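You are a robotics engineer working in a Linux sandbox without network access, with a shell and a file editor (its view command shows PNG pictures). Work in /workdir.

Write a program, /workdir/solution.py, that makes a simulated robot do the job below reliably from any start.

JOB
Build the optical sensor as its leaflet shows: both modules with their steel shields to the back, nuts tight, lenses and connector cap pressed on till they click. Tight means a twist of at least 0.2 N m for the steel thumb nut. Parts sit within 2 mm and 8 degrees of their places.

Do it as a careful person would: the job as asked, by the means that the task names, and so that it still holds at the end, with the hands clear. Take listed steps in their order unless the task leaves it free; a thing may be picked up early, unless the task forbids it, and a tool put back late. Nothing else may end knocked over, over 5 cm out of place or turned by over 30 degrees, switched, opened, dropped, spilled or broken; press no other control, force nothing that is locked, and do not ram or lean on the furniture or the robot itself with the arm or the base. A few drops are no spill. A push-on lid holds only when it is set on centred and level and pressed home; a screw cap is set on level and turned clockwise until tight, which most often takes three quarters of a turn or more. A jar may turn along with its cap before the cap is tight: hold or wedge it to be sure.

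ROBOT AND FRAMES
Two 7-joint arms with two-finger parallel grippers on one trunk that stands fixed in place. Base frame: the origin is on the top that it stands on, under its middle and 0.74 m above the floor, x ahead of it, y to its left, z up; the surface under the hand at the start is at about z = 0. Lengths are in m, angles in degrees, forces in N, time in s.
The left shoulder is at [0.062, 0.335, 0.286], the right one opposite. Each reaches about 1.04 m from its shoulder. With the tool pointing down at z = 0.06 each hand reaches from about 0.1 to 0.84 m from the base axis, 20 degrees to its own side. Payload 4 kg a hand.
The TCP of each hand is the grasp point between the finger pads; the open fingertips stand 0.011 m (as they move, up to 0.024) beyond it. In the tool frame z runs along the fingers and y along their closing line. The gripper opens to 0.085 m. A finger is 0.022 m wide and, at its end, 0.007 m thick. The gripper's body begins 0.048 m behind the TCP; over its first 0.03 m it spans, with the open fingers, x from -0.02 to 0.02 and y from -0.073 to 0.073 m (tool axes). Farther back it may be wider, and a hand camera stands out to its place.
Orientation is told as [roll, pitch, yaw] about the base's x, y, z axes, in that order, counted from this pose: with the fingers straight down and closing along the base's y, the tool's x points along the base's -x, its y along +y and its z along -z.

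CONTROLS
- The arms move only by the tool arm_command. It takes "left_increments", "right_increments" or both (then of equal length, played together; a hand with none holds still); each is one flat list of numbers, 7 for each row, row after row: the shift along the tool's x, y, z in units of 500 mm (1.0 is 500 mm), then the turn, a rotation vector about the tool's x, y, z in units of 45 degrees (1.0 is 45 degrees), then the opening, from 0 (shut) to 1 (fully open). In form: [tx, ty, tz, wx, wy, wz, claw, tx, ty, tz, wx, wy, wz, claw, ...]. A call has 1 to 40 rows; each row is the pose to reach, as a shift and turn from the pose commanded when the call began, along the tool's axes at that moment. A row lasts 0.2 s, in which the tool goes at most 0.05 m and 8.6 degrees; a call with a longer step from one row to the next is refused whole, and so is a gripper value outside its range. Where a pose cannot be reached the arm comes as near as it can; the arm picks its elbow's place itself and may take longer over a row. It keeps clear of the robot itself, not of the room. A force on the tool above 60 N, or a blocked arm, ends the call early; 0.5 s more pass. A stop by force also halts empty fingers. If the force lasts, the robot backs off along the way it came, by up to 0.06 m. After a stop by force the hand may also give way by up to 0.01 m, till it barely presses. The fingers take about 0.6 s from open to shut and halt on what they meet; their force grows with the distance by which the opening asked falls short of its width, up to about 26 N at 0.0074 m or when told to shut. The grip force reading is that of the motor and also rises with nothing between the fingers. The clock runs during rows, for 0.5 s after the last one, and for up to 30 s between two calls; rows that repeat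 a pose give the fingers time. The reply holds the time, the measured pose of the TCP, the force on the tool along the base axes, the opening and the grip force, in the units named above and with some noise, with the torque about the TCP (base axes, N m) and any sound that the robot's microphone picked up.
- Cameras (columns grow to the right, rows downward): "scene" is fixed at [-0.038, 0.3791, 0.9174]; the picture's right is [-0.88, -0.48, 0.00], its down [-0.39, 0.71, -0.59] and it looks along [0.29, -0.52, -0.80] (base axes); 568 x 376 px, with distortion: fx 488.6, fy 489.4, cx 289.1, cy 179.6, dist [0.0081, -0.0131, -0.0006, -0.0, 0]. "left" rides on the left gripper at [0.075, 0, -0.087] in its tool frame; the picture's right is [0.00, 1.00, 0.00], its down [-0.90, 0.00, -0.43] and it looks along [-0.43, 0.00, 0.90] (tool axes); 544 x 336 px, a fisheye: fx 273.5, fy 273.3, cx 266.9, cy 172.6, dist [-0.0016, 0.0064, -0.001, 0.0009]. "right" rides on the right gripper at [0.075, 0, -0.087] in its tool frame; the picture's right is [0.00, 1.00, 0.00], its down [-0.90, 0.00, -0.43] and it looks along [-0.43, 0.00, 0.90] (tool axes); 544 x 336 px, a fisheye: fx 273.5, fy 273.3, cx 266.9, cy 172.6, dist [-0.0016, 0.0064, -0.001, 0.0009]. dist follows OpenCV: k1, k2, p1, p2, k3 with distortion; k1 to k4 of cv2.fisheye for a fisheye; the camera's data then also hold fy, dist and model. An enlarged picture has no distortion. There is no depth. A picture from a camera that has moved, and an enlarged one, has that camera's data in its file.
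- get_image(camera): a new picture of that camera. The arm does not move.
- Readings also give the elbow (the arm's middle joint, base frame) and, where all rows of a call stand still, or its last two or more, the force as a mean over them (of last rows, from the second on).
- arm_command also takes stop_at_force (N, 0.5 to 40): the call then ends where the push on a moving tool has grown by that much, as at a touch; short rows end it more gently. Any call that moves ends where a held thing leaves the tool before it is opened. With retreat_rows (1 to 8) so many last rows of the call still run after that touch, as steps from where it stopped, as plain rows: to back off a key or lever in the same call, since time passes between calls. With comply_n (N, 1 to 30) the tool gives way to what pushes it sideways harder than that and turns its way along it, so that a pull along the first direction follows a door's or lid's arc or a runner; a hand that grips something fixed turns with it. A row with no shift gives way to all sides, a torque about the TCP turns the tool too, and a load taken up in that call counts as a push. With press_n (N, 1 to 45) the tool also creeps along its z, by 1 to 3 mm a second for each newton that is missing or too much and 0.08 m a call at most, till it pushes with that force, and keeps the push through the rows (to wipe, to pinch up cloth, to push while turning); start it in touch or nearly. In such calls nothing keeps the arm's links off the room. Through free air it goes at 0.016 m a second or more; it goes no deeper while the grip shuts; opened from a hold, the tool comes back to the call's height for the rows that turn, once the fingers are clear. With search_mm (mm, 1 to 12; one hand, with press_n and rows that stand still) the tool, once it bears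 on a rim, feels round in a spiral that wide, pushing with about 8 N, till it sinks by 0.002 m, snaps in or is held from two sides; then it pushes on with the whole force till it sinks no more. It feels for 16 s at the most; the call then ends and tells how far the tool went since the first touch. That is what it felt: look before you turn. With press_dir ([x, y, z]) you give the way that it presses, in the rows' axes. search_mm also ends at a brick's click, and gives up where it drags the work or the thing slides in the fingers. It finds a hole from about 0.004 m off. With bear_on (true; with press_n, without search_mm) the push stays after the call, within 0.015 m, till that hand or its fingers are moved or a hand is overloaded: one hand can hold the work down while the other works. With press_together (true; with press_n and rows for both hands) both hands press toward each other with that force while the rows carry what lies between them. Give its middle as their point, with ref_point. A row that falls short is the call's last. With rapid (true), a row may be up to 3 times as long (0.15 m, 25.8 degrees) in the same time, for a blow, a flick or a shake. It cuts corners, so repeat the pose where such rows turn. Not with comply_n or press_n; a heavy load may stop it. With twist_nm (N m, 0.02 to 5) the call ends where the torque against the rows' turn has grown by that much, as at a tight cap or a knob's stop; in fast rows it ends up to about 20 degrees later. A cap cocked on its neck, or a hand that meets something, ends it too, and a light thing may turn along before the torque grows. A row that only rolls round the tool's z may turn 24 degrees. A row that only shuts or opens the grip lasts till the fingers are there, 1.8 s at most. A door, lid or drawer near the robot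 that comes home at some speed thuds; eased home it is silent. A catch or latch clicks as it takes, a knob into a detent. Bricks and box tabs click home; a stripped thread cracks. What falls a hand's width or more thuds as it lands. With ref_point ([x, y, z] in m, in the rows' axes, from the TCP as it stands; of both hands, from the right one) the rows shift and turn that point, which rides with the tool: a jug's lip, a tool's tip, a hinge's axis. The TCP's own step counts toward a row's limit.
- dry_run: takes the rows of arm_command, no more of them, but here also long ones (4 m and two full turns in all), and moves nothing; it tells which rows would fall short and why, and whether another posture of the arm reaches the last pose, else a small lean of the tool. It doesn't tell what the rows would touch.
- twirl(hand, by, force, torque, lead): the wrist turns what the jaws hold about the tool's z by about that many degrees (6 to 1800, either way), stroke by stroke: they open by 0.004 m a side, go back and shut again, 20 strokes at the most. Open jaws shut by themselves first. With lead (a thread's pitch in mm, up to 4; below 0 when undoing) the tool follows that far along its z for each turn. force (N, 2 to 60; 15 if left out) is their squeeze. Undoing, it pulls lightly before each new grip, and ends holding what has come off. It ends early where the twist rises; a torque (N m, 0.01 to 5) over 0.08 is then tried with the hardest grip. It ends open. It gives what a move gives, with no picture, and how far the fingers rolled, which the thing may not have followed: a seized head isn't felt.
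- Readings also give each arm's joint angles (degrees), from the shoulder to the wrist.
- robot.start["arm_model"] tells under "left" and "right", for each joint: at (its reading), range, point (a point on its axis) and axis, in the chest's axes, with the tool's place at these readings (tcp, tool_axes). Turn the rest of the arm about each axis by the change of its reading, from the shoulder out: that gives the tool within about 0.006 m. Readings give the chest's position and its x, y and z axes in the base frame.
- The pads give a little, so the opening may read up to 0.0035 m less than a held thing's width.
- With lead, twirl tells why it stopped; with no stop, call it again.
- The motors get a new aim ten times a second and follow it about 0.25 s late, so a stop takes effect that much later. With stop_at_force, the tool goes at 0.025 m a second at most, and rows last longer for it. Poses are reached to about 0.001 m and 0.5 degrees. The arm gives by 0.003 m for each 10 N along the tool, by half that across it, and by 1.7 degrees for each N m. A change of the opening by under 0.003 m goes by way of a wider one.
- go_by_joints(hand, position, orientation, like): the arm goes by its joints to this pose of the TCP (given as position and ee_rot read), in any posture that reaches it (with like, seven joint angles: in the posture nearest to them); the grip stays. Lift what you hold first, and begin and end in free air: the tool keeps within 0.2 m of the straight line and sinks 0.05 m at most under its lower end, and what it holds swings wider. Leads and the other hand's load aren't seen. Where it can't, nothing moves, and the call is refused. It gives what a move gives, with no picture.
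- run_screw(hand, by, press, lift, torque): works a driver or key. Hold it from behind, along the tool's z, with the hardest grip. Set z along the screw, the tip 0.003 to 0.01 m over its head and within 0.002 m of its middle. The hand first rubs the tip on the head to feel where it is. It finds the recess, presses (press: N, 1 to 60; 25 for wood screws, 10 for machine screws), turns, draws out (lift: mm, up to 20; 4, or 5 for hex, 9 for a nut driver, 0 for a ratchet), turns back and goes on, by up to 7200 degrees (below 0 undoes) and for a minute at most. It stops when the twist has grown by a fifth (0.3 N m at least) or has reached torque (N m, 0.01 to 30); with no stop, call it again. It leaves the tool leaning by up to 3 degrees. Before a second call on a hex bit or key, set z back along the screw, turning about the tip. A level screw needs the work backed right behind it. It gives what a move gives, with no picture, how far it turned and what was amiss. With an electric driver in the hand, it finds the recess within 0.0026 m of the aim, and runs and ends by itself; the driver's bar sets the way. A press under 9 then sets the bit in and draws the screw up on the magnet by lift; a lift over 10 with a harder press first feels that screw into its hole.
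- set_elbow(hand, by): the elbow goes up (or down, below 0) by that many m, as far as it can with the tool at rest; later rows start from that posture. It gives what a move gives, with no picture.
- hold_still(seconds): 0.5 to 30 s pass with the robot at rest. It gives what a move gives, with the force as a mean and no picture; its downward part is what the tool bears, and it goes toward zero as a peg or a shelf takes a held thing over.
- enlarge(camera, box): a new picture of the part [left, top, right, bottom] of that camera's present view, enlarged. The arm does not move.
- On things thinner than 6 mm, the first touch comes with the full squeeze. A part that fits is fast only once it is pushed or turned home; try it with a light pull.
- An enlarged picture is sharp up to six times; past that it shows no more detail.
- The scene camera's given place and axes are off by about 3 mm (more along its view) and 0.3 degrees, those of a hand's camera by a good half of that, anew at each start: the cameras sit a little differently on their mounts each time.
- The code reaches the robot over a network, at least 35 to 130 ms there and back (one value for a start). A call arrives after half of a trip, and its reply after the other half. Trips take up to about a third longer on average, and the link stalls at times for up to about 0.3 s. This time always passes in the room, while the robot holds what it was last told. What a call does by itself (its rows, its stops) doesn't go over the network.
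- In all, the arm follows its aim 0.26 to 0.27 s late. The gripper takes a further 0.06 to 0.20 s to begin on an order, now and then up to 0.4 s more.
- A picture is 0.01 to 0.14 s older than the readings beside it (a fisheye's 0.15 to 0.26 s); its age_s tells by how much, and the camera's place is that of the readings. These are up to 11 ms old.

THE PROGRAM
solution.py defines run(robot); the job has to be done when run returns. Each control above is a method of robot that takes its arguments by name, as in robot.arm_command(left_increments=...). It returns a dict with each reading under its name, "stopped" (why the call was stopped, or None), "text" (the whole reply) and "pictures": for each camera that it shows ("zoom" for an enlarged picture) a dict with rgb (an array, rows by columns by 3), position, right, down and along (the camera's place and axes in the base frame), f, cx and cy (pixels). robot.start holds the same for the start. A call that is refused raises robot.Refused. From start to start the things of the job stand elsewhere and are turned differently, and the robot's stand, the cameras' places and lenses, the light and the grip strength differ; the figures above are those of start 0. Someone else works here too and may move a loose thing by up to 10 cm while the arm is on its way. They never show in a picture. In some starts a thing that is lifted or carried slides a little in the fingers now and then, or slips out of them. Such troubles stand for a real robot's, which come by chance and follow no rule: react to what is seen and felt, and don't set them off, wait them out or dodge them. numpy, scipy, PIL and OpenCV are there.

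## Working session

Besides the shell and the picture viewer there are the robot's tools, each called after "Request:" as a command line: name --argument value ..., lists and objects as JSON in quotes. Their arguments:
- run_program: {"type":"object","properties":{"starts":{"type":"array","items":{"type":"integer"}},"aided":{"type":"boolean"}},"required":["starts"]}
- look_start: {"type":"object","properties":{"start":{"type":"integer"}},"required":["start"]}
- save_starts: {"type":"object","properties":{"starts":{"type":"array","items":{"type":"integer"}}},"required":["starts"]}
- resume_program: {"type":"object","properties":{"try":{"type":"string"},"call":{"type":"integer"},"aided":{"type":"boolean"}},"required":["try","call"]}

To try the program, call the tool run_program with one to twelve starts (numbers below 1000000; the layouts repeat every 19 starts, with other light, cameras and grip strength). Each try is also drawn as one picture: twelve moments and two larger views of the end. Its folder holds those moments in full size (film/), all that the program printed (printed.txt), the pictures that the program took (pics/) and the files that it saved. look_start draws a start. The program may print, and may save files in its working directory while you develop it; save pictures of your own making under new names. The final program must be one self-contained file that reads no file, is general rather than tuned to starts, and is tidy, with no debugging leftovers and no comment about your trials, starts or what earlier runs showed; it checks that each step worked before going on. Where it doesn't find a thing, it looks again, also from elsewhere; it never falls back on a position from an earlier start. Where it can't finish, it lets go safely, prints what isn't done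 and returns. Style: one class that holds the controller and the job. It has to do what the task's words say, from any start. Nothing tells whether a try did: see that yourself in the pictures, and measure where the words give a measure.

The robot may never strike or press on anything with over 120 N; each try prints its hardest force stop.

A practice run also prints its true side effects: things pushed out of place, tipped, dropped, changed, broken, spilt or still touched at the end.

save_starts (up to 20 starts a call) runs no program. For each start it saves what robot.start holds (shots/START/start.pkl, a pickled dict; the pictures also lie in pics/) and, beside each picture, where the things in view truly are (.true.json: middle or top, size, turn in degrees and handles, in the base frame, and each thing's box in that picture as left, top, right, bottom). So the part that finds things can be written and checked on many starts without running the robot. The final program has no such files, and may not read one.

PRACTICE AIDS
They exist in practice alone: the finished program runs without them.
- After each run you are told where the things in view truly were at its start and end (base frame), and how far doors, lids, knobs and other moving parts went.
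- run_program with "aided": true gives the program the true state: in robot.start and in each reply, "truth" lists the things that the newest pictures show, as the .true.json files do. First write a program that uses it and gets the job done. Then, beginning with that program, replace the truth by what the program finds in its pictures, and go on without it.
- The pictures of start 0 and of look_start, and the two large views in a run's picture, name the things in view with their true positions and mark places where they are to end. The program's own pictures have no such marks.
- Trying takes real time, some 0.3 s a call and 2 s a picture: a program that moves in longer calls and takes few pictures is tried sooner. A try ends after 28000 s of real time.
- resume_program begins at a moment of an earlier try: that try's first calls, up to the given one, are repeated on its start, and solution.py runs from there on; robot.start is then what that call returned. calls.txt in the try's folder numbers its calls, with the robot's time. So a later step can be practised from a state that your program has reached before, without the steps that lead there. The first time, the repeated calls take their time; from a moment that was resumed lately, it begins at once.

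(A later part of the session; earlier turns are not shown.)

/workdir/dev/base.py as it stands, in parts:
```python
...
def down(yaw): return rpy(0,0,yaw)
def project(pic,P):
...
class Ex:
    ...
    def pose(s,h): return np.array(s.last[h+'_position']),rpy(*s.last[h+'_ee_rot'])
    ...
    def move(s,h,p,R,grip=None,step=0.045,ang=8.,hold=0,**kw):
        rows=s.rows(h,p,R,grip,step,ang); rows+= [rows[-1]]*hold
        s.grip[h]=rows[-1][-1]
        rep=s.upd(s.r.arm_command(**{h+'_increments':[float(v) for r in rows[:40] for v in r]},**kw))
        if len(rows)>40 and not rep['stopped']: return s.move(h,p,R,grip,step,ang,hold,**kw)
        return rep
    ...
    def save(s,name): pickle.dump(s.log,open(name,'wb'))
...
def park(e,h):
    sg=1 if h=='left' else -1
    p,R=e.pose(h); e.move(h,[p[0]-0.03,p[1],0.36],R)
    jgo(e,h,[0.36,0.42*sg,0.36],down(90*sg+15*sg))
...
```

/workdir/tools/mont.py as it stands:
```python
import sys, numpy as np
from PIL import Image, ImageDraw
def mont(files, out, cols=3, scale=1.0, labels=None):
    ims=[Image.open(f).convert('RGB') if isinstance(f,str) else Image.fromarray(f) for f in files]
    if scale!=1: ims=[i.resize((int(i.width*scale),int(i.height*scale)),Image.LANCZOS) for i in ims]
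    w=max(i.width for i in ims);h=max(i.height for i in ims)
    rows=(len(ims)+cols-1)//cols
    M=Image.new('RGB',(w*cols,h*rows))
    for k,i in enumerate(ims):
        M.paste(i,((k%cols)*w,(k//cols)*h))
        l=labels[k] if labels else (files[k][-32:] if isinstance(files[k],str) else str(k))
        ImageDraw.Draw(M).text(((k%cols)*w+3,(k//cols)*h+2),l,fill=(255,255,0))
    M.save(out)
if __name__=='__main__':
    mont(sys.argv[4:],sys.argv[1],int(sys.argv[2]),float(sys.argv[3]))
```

View /workdir/out/m1.png

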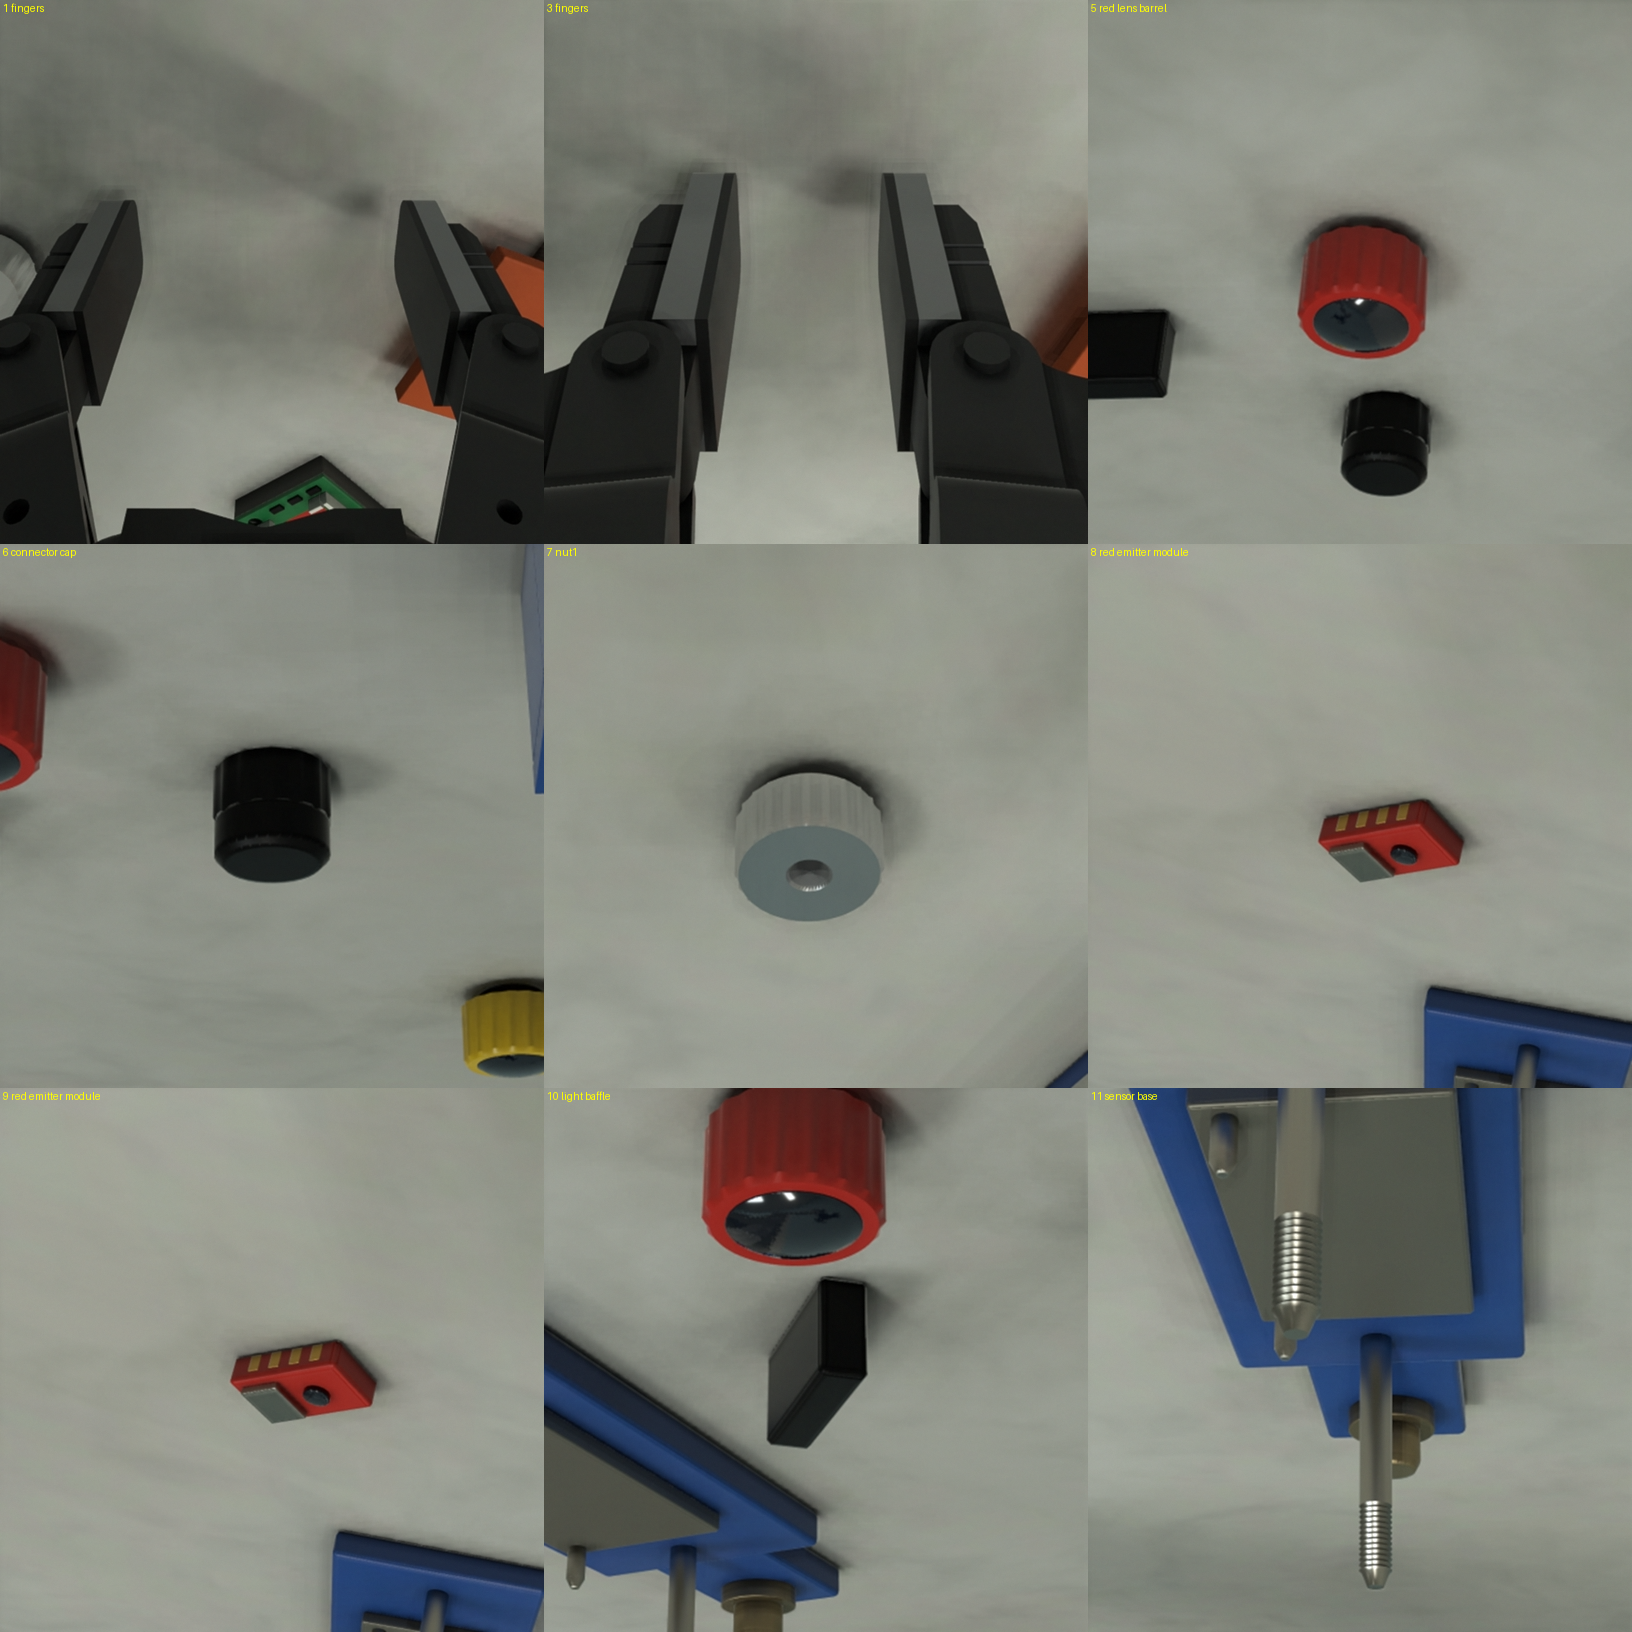

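```bash
cd /workdir; cat > dev/e5.py <<'E'
def run(robot):
    e=Ex(robot); c=robot.start['pictures']['scene']; H,W=c['rgb'].shape[:2]
    def z(P,rad,tag):
        uv=project(c,P)[0]; hh=rad/np.linalg.norm(P-c['position'])*c['f']
        b=[max(0,int(uv[0]-hh*1.5)),max(0,int(uv[1]-hh)),min(W,int(uv[0]+hh*1.5)),min(H,int(uv[1]+hh))]
        if b[2]-b[0]<20 or b[3]-b[1]<20: return
        r=robot.enlarge(camera='scene',box=b)
        e.log.append(dict(tag=tag,pic=r['pictures']['zoom'],poses={h:e.pose(h) for h in ('left','right')},joints={h:e.last[h+'_joint angles'] for h in ('left','right')},truth=robot.start['truth']))
    z(np.array([0,0,0.1]),0.15,'pole')
    park(e,'left');park(e,'right')
    z(np.array(e.truth['sensor leaflet']['centre']),0.2,'leaflet')
    p=np.array([0.33,0.15,0.12]); e.move('left',[0.33,0.15,0.3],down(90))
    for y in (90,180):
        e.move('left',p,down(y),grip=0.4,hold=2); z(p+[0,0,0.11],0.15,'hand')
    e.save('e5.pkl')
E
cat dev/base.py dev/e5.py > solution.py
```

```text
(no output)
```

Request:
run_program --starts '[9,5,16]' --aided true

```text
start 9: the program ran to its end; ended at 28 s after 11 calls; force stops 0; side effects: none; picture: runs/009_start9/film.png
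truly, at the start (base frame, m): sensor base middle [0.251, -0.194, 0.028], turned -94.0 degrees; orange gasket middle [0.299, 0.202, 0.013], turned -82.0 degrees; circuit board middle [0.413, 0.175, 0.006], turned 70.0 degrees; light baffle middle [0.324, -0.155, 0.009], turned 133.0 degrees; sensor hood middle [0.468, -0.035, 0.015], turned -95.0 degrees; red emitter module middle [0.227, -0.043, 0.005], turned 120.0 degrees; yellow receiver module middle [0.193, 0.309, 0.005], turned 108.0 degrees; red lens barrel middle [0.354, -0.099, 0.009], turned 148.0 degrees; steel thumb nut middle [0.471, 0.077, 0.008], turned -160.0 degrees; yellow lens barrel middle [0.427, -0.272, 0.009], turned -149.0 degrees; steel thumb nut middle [0.358, 0.026, 0.008], turned 136.0 degrees; connector cap middle [0.391, -0.145, 0.009], turned -175.0 degrees; sensor leaflet middle [0.632, 0.051, 0.133], turned -90.0 degrees; gasket rest middle [0.299, 0.202, 0.005], turned -82.0 degrees
truly, at the end (base frame, m): sensor base middle [0.251, -0.194, 0.028], turned -94.0 degrees; orange gasket middle [0.299, 0.202, 0.013], turned -82.0 degrees; circuit board middle [0.413, 0.175, 0.006], turned 70.0 degrees; light baffle middle [0.324, -0.155, 0.009], turned 133.0 degrees; sensor hood middle [0.468, -0.035, 0.015], turned -95.0 degrees; red emitter module middle [0.227, -0.043, 0.005], turned 120.0 degrees; yellow receiver module middle [0.193, 0.309, 0.005], turned 108.0 degrees; red lens barrel middle [0.354, -0.099, 0.009], turned 148.0 degrees; steel thumb nut middle [0.471, 0.077, 0.008], turned -160.0 degrees; yellow lens barrel middle [0.427, -0.272, 0.009], turned -149.0 degrees; steel thumb nut middle [0.358, 0.026, 0.008], turned 136.0 degrees; connector cap middle [0.391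, -0.145, 0.009], turned -175.0 degrees; gasket rest middle [0.299, 0.202, 0.005], turned -82.0 degrees; sensor leaflet middle [0.632, 0.051, 0.133], turned -90.0 degrees

start 5: the program ran to its end; ended at 29 s after 11 calls; force stops 0; side effects: none; picture: runs/009_start5/film.png
truly, at the start (base frame, m): sensor base middle [0.419, -0.191, 0.028], turned 177.0 degrees; orange gasket middle [0.398, 0.018, 0.013], turned -55.0 degrees; circuit board middle [0.514, 0.147, 0.006], turned -144.0 degrees; light baffle middle [0.375, -0.105, 0.009], turned 46.0 degrees; sensor hood middle [0.198, -0.355, 0.015], turned 74.0 degrees; red emitter module middle [0.153, 0.087, 0.005], turned 38.0 degrees; yellow receiver module middle [0.239, 0.14, 0.005], turned 148.0 degrees; red lens barrel middle [0.315, -0.274, 0.009], turned -106.0 degrees; steel thumb nut middle [0.495, -0.11, 0.008], turned -152.0 degrees; yellow lens barrel middle [0.431, -0.296, 0.009], turned -151.0 degrees; steel thumb nut middle [0.388, -0.542, 0.008], turned -2.0 degrees; connector cap middle [0.375, -0.274, 0.009], turned 155.0 degrees; gasket rest middle [0.398, 0.018, 0.005], turned -55.0 degrees; sensor leaflet middle [0.63, -0.157, 0.133], turned -88.0 degrees
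truly, at the end (base frame, m): sensor base middle [0.419, -0.191, 0.028], turned 177.0 degrees; orange gasket middle [0.398, 0.018, 0.013], turned -55.0 degrees; circuit board middle [0.514, 0.147, 0.006], turned -144.0 degrees; light baffle middle [0.375, -0.105, 0.009], turned 46.0 degrees; sensor hood middle [0.198, -0.355, 0.015], turned 74.0 degrees; red emitter module middle [0.153, 0.087, 0.005], turned 38.0 degrees; yellow receiver module middle [0.239, 0.14, 0.005], turned 148.0 degrees; red lens barrel middle [0.315, -0.274, 0.009], turned -106.0 degrees; steel thumb nut middle [0.495, -0.11, 0.008], turned -152.0 degrees; yellow lens barrel middle [0.431, -0.296, 0.009], turned -151.0 degrees; steel thumb nut middle [0.388, -0.542, 0.008], turned -2.0 degrees; connector cap middle [0.375, -0.274, 0.009], turned 155.0 degrees; gasket rest middle [0.398, 0.018, 0.005], turned -55.0 degrees; sensor leaflet middle [0.63, -0.157, 0.133], turned -88.0 degrees

start 16: the program ran to its end; ended at 27 s after 11 calls; force stops 0; side effects: none; picture: runs/009_start16/film.png
truly, at the start (base frame, m): sensor base middle [0.366, 0.025, 0.028], turned 19.0 degrees; orange gasket middle [0.419, 0.345, 0.013], turned -86.0 degrees; circuit board middle [0.453, 0.513, 0.006], turned -139.0 degrees; light baffle middle [0.339, 0.356, 0.009], turned 146.0 degrees; sensor hood middle [0.149, -0.15, 0.015], turned -146.0 degrees; red emitter module middle [0.307, 0.144, 0.005], turned -4.0 degrees; yellow receiver module middle [0.295, 0.218, 0.005], turned 8.0 degrees; red lens barrel middle [0.12, 0.026, 0.009], turned -109.0 degrees; steel thumb nut middle [0.444, 0.131, 0.008], turned -70.0 degrees; yellow lens barrel middle [0.4, -0.086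, 0.009], turned -173.0 degrees; steel thumb nut middle [0.24, -0.02, 0.008], turned 79.0 degrees; connector cap middle [0.285, -0.088, 0.009], turned 105.0 degrees; sensor leaflet middle [0.594, 0.201, 0.133], turned -96.0 degrees; gasket rest middle [0.419, 0.345, 0.005], turned -86.0 degrees
truly, at the end (base frame, m): sensor base middle [0.366, 0.025, 0.028], turned 19.0 degrees; orange gasket middle [0.419, 0.345, 0.013], turned -86.0 degrees; circuit board middle [0.453, 0.513, 0.006], turned -139.0 degrees; light baffle middle [0.339, 0.356, 0.009], turned 146.0 degrees; sensor hood middle [0.149, -0.15, 0.015], turned -146.0 degrees; red emitter module middle [0.307, 0.144, 0.005], turned -4.0 degrees; yellow receiver module middle [0.295, 0.218, 0.005], turned 8.0 degrees; red lens barrel middle [0.12, 0.026, 0.009], turned -109.0 degrees; steel thumb nut middle [0.444, 0.131, 0.008], turned -70.0 degrees; yellow lens barrel middle [0.4, -0.086, 0.009], turned -173.0 degrees; steel thumb nut middle [0.24, -0.02, 0.008], turned 79.0 degrees; connector cap middle [0.285, -0.088, 0.009], turned 105.0 degrees; gasket rest middle [0.419, 0.345, 0.005], turned -86.0 degrees; sensor leaflet middle [0.594, 0.201, 0.133], turned -96.0 degrees
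```

```bash
cd /workdir; ls; ls dev tools runs; cat dev/base.py
```

```text
dev
out
pics
runs
shots
solution.py
start0
tools
dev:
base.py
e1.py
e2.py
e3.py
e4.py
e5.py
g1.py
g2.py
g3.py
g4.py
geo.py

runs:
002_start7
003_start7
004_start7
005_start17
006_start9
007_start9
008_start9
009_start16
009_start5
009_start9

tools:
mont.py
show.py
import numpy as np, cv2, pickle, time, os
from scipy.spatial.transform import Rotation as Rot
R0=np.diag([-1.,1,-1])
def rpy(r,p,y): return Rot.from_euler('xyz',[r,p,y],degrees=True).as_matrix()@R0
def down(yaw): return rpy(0,0,yaw)
def project(pic,P):
    P=np.asarray(P,float).reshape(-1,3)-pic['position']
    c=np.stack([P@pic['right'],P@pic['down'],P@pic['along']],1)
    if pic.get('model')=='fisheye':
        r=np.hypot(c[:,0],c[:,1]); th=np.arctan2(r,c[:,2]); k=pic['dist']
        d=th*(1+k[0]*th**2+k[1]*th**4+k[2]*th**6+k[3]*th**8)/np.maximum(r,1e-9)
        x,y=c[:,0]*d,c[:,1]*d
    else:
        x,y=c[:,0]/c[:,2],c[:,1]/c[:,2]
        if 'dist' in pic:
            k=pic['dist']; r2=x*x+y*y; g=1+k[0]*r2+k[1]*r2*r2+k[4]*r2**3
            x,y=x*g+2*k[2]*x*y+k[3]*(r2+2*x*x),y*g+k[2]*(r2+2*y*y)+2*k[3]*x*y
    return np.stack([x*pic['f']+pic['cx'],y*pic.get('fy',pic['f'])+pic['cy']],1)
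class Ex:
    def __init__(s,robot):
        s.r=robot; s.last=robot.start; s.grip={'left':1.,'right':1.}; s.log=[]
        s.lens={h:dict(robot.start['pictures'][h]) for h in ('left','right') if h in robot.start.get('pictures',{})}
        s.truth={}
        s.upd(robot.start)
    def upd(s,rep):
        if 'left_position' in rep: s.last=rep
        for t in rep.get('truth',[]) if isinstance(rep.get('truth',[]),list) else rep['truth']['things']:
            n=t['name']
            if 'nut' in n:
                n='nut0' if 'nut0' not in s.truth or np.linalg.norm(np.subtract(s.truth['nut0']['centre'],t['centre']))<0.02 else 'nut1'
            s.truth[n]=t
        return rep
    def pose(s,h): return np.array(s.last[h+'_position']),rpy(*s.last[h+'_ee_rot'])
    def rows(s,h,p,R,grip=None,step=0.045,ang=8.):
        p0,Ra=s.pose(h); d=Ra.T@(np.asarray(p)-p0); w=Rot.from_matrix(Ra.T@R).as_rotvec()
        n=max(1,int(np.ceil(max(np.linalg.norm(d)/step,np.degrees(np.linalg.norm(w))/ang))))
        g=s.grip[h] if grip is None else grip
        return [[*(d*k/n/0.5),*(np.degrees(w)*k/n/45),g] for k in range(1,n+1)]
    def move(s,h,p,R,grip=None,step=0.045,ang=8.,hold=0,**kw):
        rows=s.rows(h,p,R,grip,step,ang); rows+= [rows[-1]]*hold
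        s.grip[h]=rows[-1][-1]
        rep=s.upd(s.r.arm_command(**{h+'_increments':[float(v) for r in rows[:40] for v in r]},**kw))
        if len(rows)>40 and not rep['stopped']: return s.move(h,p,R,grip,step,ang,hold,**kw)
        return rep
    def cam(s,h):
        p,R=s.pose(h); c=dict(s.lens[h]); a=np.radians(25.5)
        c.update(position=p+R@[0.075,0,-0.087],right=R@[0,1,0],down=R@[-np.cos(a),0,-np.sin(a)],along=R@[-np.sin(a),0,np.cos(a)])
        return c
    def zoom(s,h,P,rad,tag=''):
        c=s.cam(h); uv=project(c,P)[0]; H,W=c['rgb'].shape[:2]
        hh=max(rad/np.linalg.norm(P-c['position'])*c['f'],H/12); ww=hh*W/H
        u=np.clip(uv[0],ww,W-ww); v=np.clip(uv[1],hh,H-hh)
        rep=s.r.enlarge(camera=h,box=[int(u-ww),int(v-hh),int(u+ww),int(v+hh)]); s.upd(rep)
        z=rep['pictures']['zoom']; s.log.append(dict(tag=tag,hand=h,pic=z,pose=s.pose(h),joints=s.last[h+'_joint angles'],truth=rep.get('truth')))
        return rep
    def save(s,name): pickle.dump(s.log,open(name,'wb'))
def Rz(a): return Rot.from_euler('z',a,degrees=True).as_matrix()
def Ry(a): return Rot.from_euler('y',a,degrees=True).as_matrix()
def ik(h,p,R):
    sg=1 if h=='left' else -1
    w=np.asarray(p)-0.3095*R[:,2]-[0.06,0.33*sg,0.286]
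    az=np.degrees(np.arctan2(w[1],w[0])); r=np.hypot(w[0],w[1]); d=np.linalg.norm(w)
    L1,L2=0.4208,0.3143
    if not 0.25<d<0.725: return None
    q4=180-np.degrees(np.arccos((L1*L1+L2*L2-d*d)/(2*L1*L2)))
    q2=90-np.degrees(np.arctan2(w[2],r))-np.degrees(np.arccos((L1*L1+d*d-L2*L2)/(2*L1*d)))
    a5,q6,a7=Rot.from_matrix((Rz(az)@Ry(q2+q4)).T@R@Rz(180)).as_euler('ZYZ',degrees=True)
    if abs(a5)>90: a5=(a5+360)%360-180; a7=(a7+360)%360-180; q6=-q6
    return [float(v) for v in (-sg*az,q2,0,q4,sg*a5,q6,sg*a7)]
def eul(R): return [float(v) for v in Rot.from_matrix(R@R0).as_euler('xyz',degrees=True)]
def jgo(e,h,p,R):
    return e.upd(e.r.go_by_joints(hand=h,position=[float(v) for v in p],orientation=eul(R),like=ik(h,p,R)))
def turnto(e,h,p,yaw,tilt=0):
    """cartesian move that winds the yaw so the last joint stays in range"""
    sg=1 if h=='left' else -1
    p0,Ra=e.pose(h); y0=np.degrees(np.arctan2(-Ra[0,1],Ra[1,1]))
    t0=Rot.from_matrix(down(y0).T@Ra).as_rotvec(degrees=True)[1]
    def un(p,y):
        az=np.degrees(np.arctan2(p[1]-0.33*sg,p[0]-0.06)); return az+(y-az)%360
    a,b=un(p0,y0),un(p,yaw); n=int(abs(a-b)//120)+1
    for k in range(1,n+1):
        rep=e.move(h,p0+(np.asarray(p)-p0)*k/n,down(a+(b-a)*k/n)@Ry(t0+(tilt-t0)*k/n))
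    return rep
def park(e,h):
    sg=1 if h=='left' else -1
    p,R=e.pose(h); e.move(h,[p[0]-0.03,p[1],0.36],R)
    jgo(e,h,[0.36,0.42*sg,0.36],down(90*sg+15*sg))
def square(s,h,P,rad,tag=''):
    c=s.cam(h); uv=project(c,P)[0]
    hh=max(rad/np.linalg.norm(P-c['position'])*c['f'],45)
    u=np.clip(uv[0],hh,544-hh); v=np.clip(uv[1],10,326); hv=min(hh,v,336-v)
    rep=s.r.enlarge(camera=h,box=[int(u-hh),int(v-hv),int(u+hh),int(v+hv)]); s.upd(rep)
    z=rep['pictures']['zoom']; s.log.append(dict(tag=tag,hand=h,pic=z,pose=s.pose(h),joints=s.last[h+'_joint angles'],truth=rep.get('truth'),width=s.last[h+'_gripper_width']))
    return rep
```

```bash
cd /workdir; cat dev/geo.py; cat dev/e5.py; cat tools/show.py
```

```text
import numpy as np, cv2, pickle, sys
from scipy.spatial.transform import Rotation as Rot
from scipy.optimize import least_squares
sys.path.insert(0,'/workdir/tools')
from mont import mont
np.set_printoptions(precision=3,suppress=True,linewidth=200)
def T6(v):
    T=np.eye(4); T[:3,:3]=Rot.from_rotvec(v[3:6]).as_matrix(); T[:3,3]=v[:3]; return T
def flat(x,y,z,yaw): return T6(np.array([x,y,z,0,0,np.radians(yaw)]))
def camT(p):
    A=np.c_[p['right'],p['down'],p['along']]; u,_,vt=np.linalg.svd(A)
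    T=np.eye(4); T[:3,:3]=u@vt; T[:3,3]=p['position']; return T
def app(T,X): return X@T[:3,:3].T+T[:3,3]
def proj(p,C,X):
    c=(X-C[:3,3])@C[:3,:3]; return c[:,:2]/c[:,2:]*p['f']+[p['cx'],p['cy']]
def box(x0,x1,y0,y1,z0,z1=None):
    return np.array([(x,y,z) for z in ([z0] if z1 is None else [z0,z1]) for x in (x0,x1) for y in (y0,y1)])/1000.
def rbox(x0,x1,y0,y1,z0,z1,b):
    return np.vstack([box(x0,x1,y0+b,y1-b,z0+b,z1-b),box(x0+b,x1-b,y0,y1,z0+b,z1-b),box(x0+b,x1-b,y0+b,y1-b,z0,z1)])
def cyl(x,y,*rz):
    a=np.linspace(0,2*np.pi,48,endpoint=False)
    return np.vstack([np.c_[x+r*np.cos(a),y+r*np.sin(a),z+0*a] for r,z in rz])/1000.
def cues(rgb,wb=None):
    I=cv2.GaussianBlur(rgb.astype(np.float32),(0,0),0.8)
    if wb is None:
        s=I[::4,::4].reshape(-1,3); s=s[(s.max(1)-s.min(1)<0.3*s.max(1))&(s.max(1)>60)]; wb=np.median(s/s.mean(1,keepdims=True),0)
    I=I/wb.astype(np.float32); R,G,B=I.transpose(2,0,1); S=R+G+B+30
    return dict(blue=(B-R)/S*3,red=(R-G)/S*2.2,yellow=(G-B)/S*3,green=(G-R)/S*3,warm=(R-B)/S*2.2,dark=-np.log(S)*0.7,lum=S/np.median(S)*2)
def outline(V,T,p,C,step=5):
    uv=proj(p,C,app(T,V)); h=cv2.convexHull(uv.astype(np.float32),returnPoints=False)[:,0]
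    a,b=h,np.roll(h,-1); d=uv[b]-uv[a]; L=np.hypot(*d.T); cum=np.r_[0,np.cumsum(L)]
    s=np.arange(step/2,cum[-1],step); k=np.searchsorted(cum,s)-1; t=(s-cum[k])/L[k]
    n=np.c_[d[k,1],-d[k,0]]/L[k,None]
    if np.sum(n*(uv[a[k]]-uv.mean(0)))<0: n=-n
    return a[k],b[k],t[:,None],n
def search(img,uv,n,rng,sign):
    s=np.arange(-rng-1,rng+1.01,0.5); P=(uv[:,None]+n[:,None]*s[None,:,None]).astype(np.float32)
    v=cv2.remap(img,P[...,0],P[...,1],cv2.INTER_LINEAR,borderMode=cv2.BORDER_CONSTANT,borderValue=np.nan)
    g=np.nan_to_num(v[:,:-4]-v[:,4:]); g=np.abs(g) if sign==0 else g*sign; s=s[2:-2]
    k=np.clip(np.argmax(g*np.exp(-0.5*(s/rng)**2),1),1,len(s)-2); i=np.arange(len(k))
    for _ in range(3):
        k=np.clip(k+(g[i,k+1]>g[i,k]).astype(int)-(g[i,k-1]>g[i,k]),1,len(s)-2)
    a,b,c=g[i,k-1],g[i,k],g[i,k+1]; off=np.clip(0.5*(a-c)/np.minimum(a-2*b+c,-1e-6),-1,1)
    return s[k]+0.5*off,b
def bundle(views,shapes,params,free,rngs=(12,8,5,3,2,2),thr=0.08,show=None,cols=3,verbose=True):
    """shapes(P)-> list of (V,cue,sign); P has x,y,z,yaw and camera corr c0..c5 (mm, deg)"""
    P=dict(params); Cs=[camT(v['pic']) for v in views]; Q=[cues(v['pic']['rgb']) for v in views]
    def pose(P): return T6(np.r_[P['x'],P['y'],P['z'],0,0,0]/1000)@T6(np.radians([0,0,0,P.get('rx',0),P.get('ry',0),0]))@flat(0,0,0,P['yaw'])
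    def corr(P): return T6(np.r_[[P['c%d'%i]/1000 for i in range(3)],np.radians([P['c%d'%i] for i in range(3,6)])])
    def pic(P,v): p=v['pic']; return dict(f=p['f']*(1+P.get('df',0)/100),cx=p['cx']+P.get('du',0),cy=p['cy']+P.get('dv',0))
    for rng in rngs:
        obs=[];S=shapes(P);T=pose(P)
        for j,v in enumerate(views):
            C=Cs[j]@corr(P); p=pic(P,v)
            for k,(V,cue,sg) in enumerate(S):
                a,b,t,n=outline(V,T,p,C); uv=proj(p,C,app(T,V[a]*(1-t)+V[b]*t))
                if not len(uv): continue
                d,g=search(Q[j][cue],uv,n,rng*max(1,p['f']/800),sg); m=g>thr
                obs.append((j,k,a[m],b[m],t[m],n[m],(uv+n*d[:,None])[m]))
        def res(x,split=False):
            Pn={**P,**dict(zip(free,x))};S=shapes(Pn);T=pose(Pn);K=corr(Pn);CC=[c@K for c in Cs]
            r=[np.sum((proj(pic(Pn,views[j]),CC[j],app(T,S[k][0][a]*(1-t)+S[k][0][b]*t))-q)*n,1) for j,k,a,b,t,n,q in obs]
            return r if split else np.r_[np.concatenate(r),(x-x0)*0.02]
        x0=np.array([P[k] for k in free],float)
        o=least_squares(res,x0,loss='cauchy',f_scale=max(0.5,rng/5),max_nfev=12,diff_step=None)
        P.update(zip(free,o.x))
    r=res(o.x,True)
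    if verbose:
        print({k:round(float(P[k]),2) for k in free})
        print('per view mad',np.array([np.median(np.abs(np.concatenate([q for q,ob in zip(r,obs) if ob[0]==j]))) for j in range(len(views))]))
    if show:
        ims=[];S=shapes(P);T=pose(P)
        for j in show:
            im=cv2.resize(views[j]['pic']['rgb'],None,fx=1.5,fy=1.5,interpolation=cv2.INTER_CUBIC);C=Cs[j]@corr(P);p=pic(P,views[j])
            for V,cue,sg in S:
                a,b,t,n=outline(V,T,p,C,3); uv=proj(p,C,app(T,V[a]*(1-t)+V[b]*t))
                for u in np.round((uv+0.5)*1.5-0.5).astype(int):
                    if 0<=u[0]<im.shape[1] and 0<=u[1]<im.shape[0]: im[u[1],u[0]]=(0,255,255)
            ims.append(im)
        mont(ims,'/workdir/out/m1.png',cols)
    return P
def rectify(v,P,z,ext,ppm=10):
    T=flat(P['x']/1000,P['y']/1000,P['z']/1000,P['yaw']);K=T6(np.r_[[P['c%d'%i]/1000 for i in range(3)],np.radians([P['c%d'%i] for i in range(3,6)])])
    xs=np.arange(ext[0],ext[1],1/ppm);ys=np.arange(ext[3],ext[2],-1/ppm);X,Y=np.meshgrid(xs,ys)
    uv=proj(v['pic'],camT(v['pic'])@K,app(T,np.c_[X.ravel(),Y.ravel(),z+0*X.ravel()]/1000)).astype(np.float32).reshape(*X.shape,2)
    im=cv2.remap(v['pic']['rgb'],uv[...,0],uv[...,1],cv2.INTER_CUBIC)
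    for x in range(int(np.ceil(ext[0]/5))*5,int(ext[1]),5):
        for y in range(int(np.ceil(ext[2]/5))*5,int(ext[3]),5):
            cv2.circle(im,(int((x-ext[0])*ppm),int((ext[3]-y)*ppm)),2 if x%10==0 and y%10==0 else 1,(0,255,255) if x and y else (255,0,255),-1)
    return im
Z={'c%d'%i:0. for i in range(6)}; CAL=list(Z)
def guess(v,name):
    t=[t for t in v['truth'] if t['name']==name][0]; return dict(x=t['centre'][0]*1000,y=t['centre'][1]*1000,z=0.,yaw=t['yaw'])
def multi(items,P,free,rngs=(5,3,2,1.5),thr=0.08,verbose=True):
    """items: (view, prefix, shapes)"""
    P=dict(P); Cs=[camT(v['pic']) for v,_,_ in items]; Q=[cues(v['pic']['rgb']) for v,_,_ in items]
    def pose(P,n): return flat(P[n+'x']/1000,P[n+'y']/1000,P['z']/1000,P[n+'yaw'])
    def corr(P): return T6(np.r_[[P['c%d'%i]/1000 for i in range(3)],np.radians([P['c%d'%i] for i in range(3,6)])])
    def pic(P,v): p=v['pic']; return dict(f=p['f']*(1+P.get('df',0)/100),cx=p['cx']+P.get('du',0),cy=p['cy']+P.get('dv',0))
    for rng in rngs:
        obs=[]
        for j,(v,nm,sh) in enumerate(items):
            C=Cs[j]@corr(P); p=pic(P,v); T=pose(P,nm)
            for k,(V,cue,sg) in enumerate(sh(P)):
                a,b,t,n=outline(V,T,p,C,7); uv=proj(p,C,app(T,V[a]*(1-t)+V[b]*t))
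                if not len(uv): continue
                d,g=search(Q[j][cue],uv,n,rng*max(1,p['f']/800),sg); m=g>thr
                obs.append((j,k,a[m],b[m],t[m],n[m],(uv+n*d[:,None])[m]))
        sc=[np.linalg.norm(Cs[j][:3,3]-pose(P,nm)[:3,3])/v['pic']['f']*1e4 for j,(v,nm,_) in enumerate(items)]
        def res(x,split=False):
            Pn={**P,**dict(zip(free,x))};K=corr(Pn);CC=[c@K for c in Cs];S={}
            for _,nm,sh in items:
                if nm not in S: S[nm]=(sh(Pn),pose(Pn,nm))
            r=[]
            for j,k,a,b,t,n,q in obs:
                s,T=S[items[j][1]];V=s[k][0]
                r.append(np.sum((proj(pic(Pn,items[j][0]),CC[j],app(T,V[a]*(1-t)+V[b]*t))-q)*n,1)*sc[j])
            return r if split else np.r_[np.concatenate(r),(x-x0)*0.02]
        x0=np.array([P[k] for k in free],float)
        o=least_squares(res,x0,loss='cauchy',f_scale=max(1,rng/2),max_nfev=8)
        P.update(zip(free,o.x))
    r=res(o.x,True)
    if verbose:
        print({k:round(float(P[k]),2) for k in free})
        print('per view mad (0.1mm)',np.array([np.median(np.abs(np.concatenate([q for q,ob in zip(r,obs) if ob[0]==j]))) for j in range(len(items))]).round(1))
    return P
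def run(robot):
    e=Ex(robot); c=robot.start['pictures']['scene']; H,W=c['rgb'].shape[:2]
    def z(P,rad,tag):
        uv=project(c,P)[0]; hh=rad/np.linalg.norm(P-c['position'])*c['f']
        b=[max(0,int(uv[0]-hh*1.5)),max(0,int(uv[1]-hh)),min(W,int(uv[0]+hh*1.5)),min(H,int(uv[1]+hh))]
        if b[2]-b[0]<20 or b[3]-b[1]<20: return
        r=robot.enlarge(camera='scene',box=b)
        e.log.append(dict(tag=tag,pic=r['pictures']['zoom'],poses={h:e.pose(h) for h in ('left','right')},joints={h:e.last[h+'_joint angles'] for h in ('left','right')},truth=robot.start['truth']))
    z(np.array([0,0,0.1]),0.15,'pole')
    park(e,'left');park(e,'right')
    z(np.array(e.truth['sensor leaflet']['centre']),0.2,'leaflet')
    p=np.array([0.33,0.15,0.12]); e.move('left',[0.33,0.15,0.3],down(90))
    for y in (90,180):
        e.move('left',p,down(y),grip=0.4,hold=2); z(p+[0,0,0.11],0.15,'hand')
    e.save('e5.pkl')
import sys,pickle
sys.path.insert(0,'/workdir/tools')
from mont import mont
L=pickle.load(open(sys.argv[1],'rb')); idx=eval(sys.argv[2]); 
mont([L[i]['pic']['rgb'] for i in idx],sys.argv[3],int(sys.argv[4]),float(sys.argv[5]),[f"{i} {L[i]['tag']}" for i in idx])
```

View /workdir/start0/pics/000_scene.png

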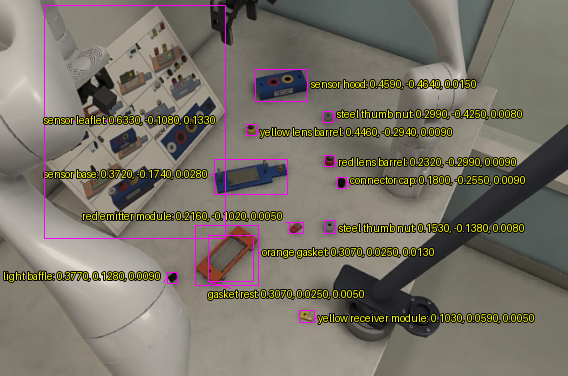

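```bash
cd /workdir; python3 - <<'E'
import pickle,sys
sys.path.insert(0,'tools')
from mont import mont
ims=[];lab=[]
for s in (9,5,16):
    L=pickle.load(open(f'runs/009_start{s}/e5.pkl','rb'))
    print(s,[(l['tag'],l['pic']['rgb'].shape) for l in L],[ (t['centre'],t['yaw'],t['size']) for t in L[0]['truth'] if 'leaflet' in t['name']])
    for l in L: ims.append(l['pic']['rgb']);lab.append(f"{s} {l['tag']}")
mont(ims,'out/m1.png',4,0.85,lab)
E
```

```text
9 [('pole', (377, 568, 3)), ('leaflet', (377, 568, 3)), ('hand', (377, 568, 3)), ('hand', (377, 568, 3))] [([0.632, 0.051, 0.133], -90.0, [0.42, 0.193, 0.265])]
5 [('pole', (377, 568, 3)), ('leaflet', (377, 568, 3)), ('hand', (377, 568, 3)), ('hand', (377, 568, 3))] [([0.63, -0.157, 0.133], -88.0, [0.42, 0.193, 0.265])]
16 [('pole', (377, 568, 3)), ('leaflet', (377, 568, 3)), ('hand', (377, 568, 3)), ('hand', (377, 568, 3))] [([0.594, 0.201, 0.133], -96.0, [0.42, 0.193, 0.265])]
```

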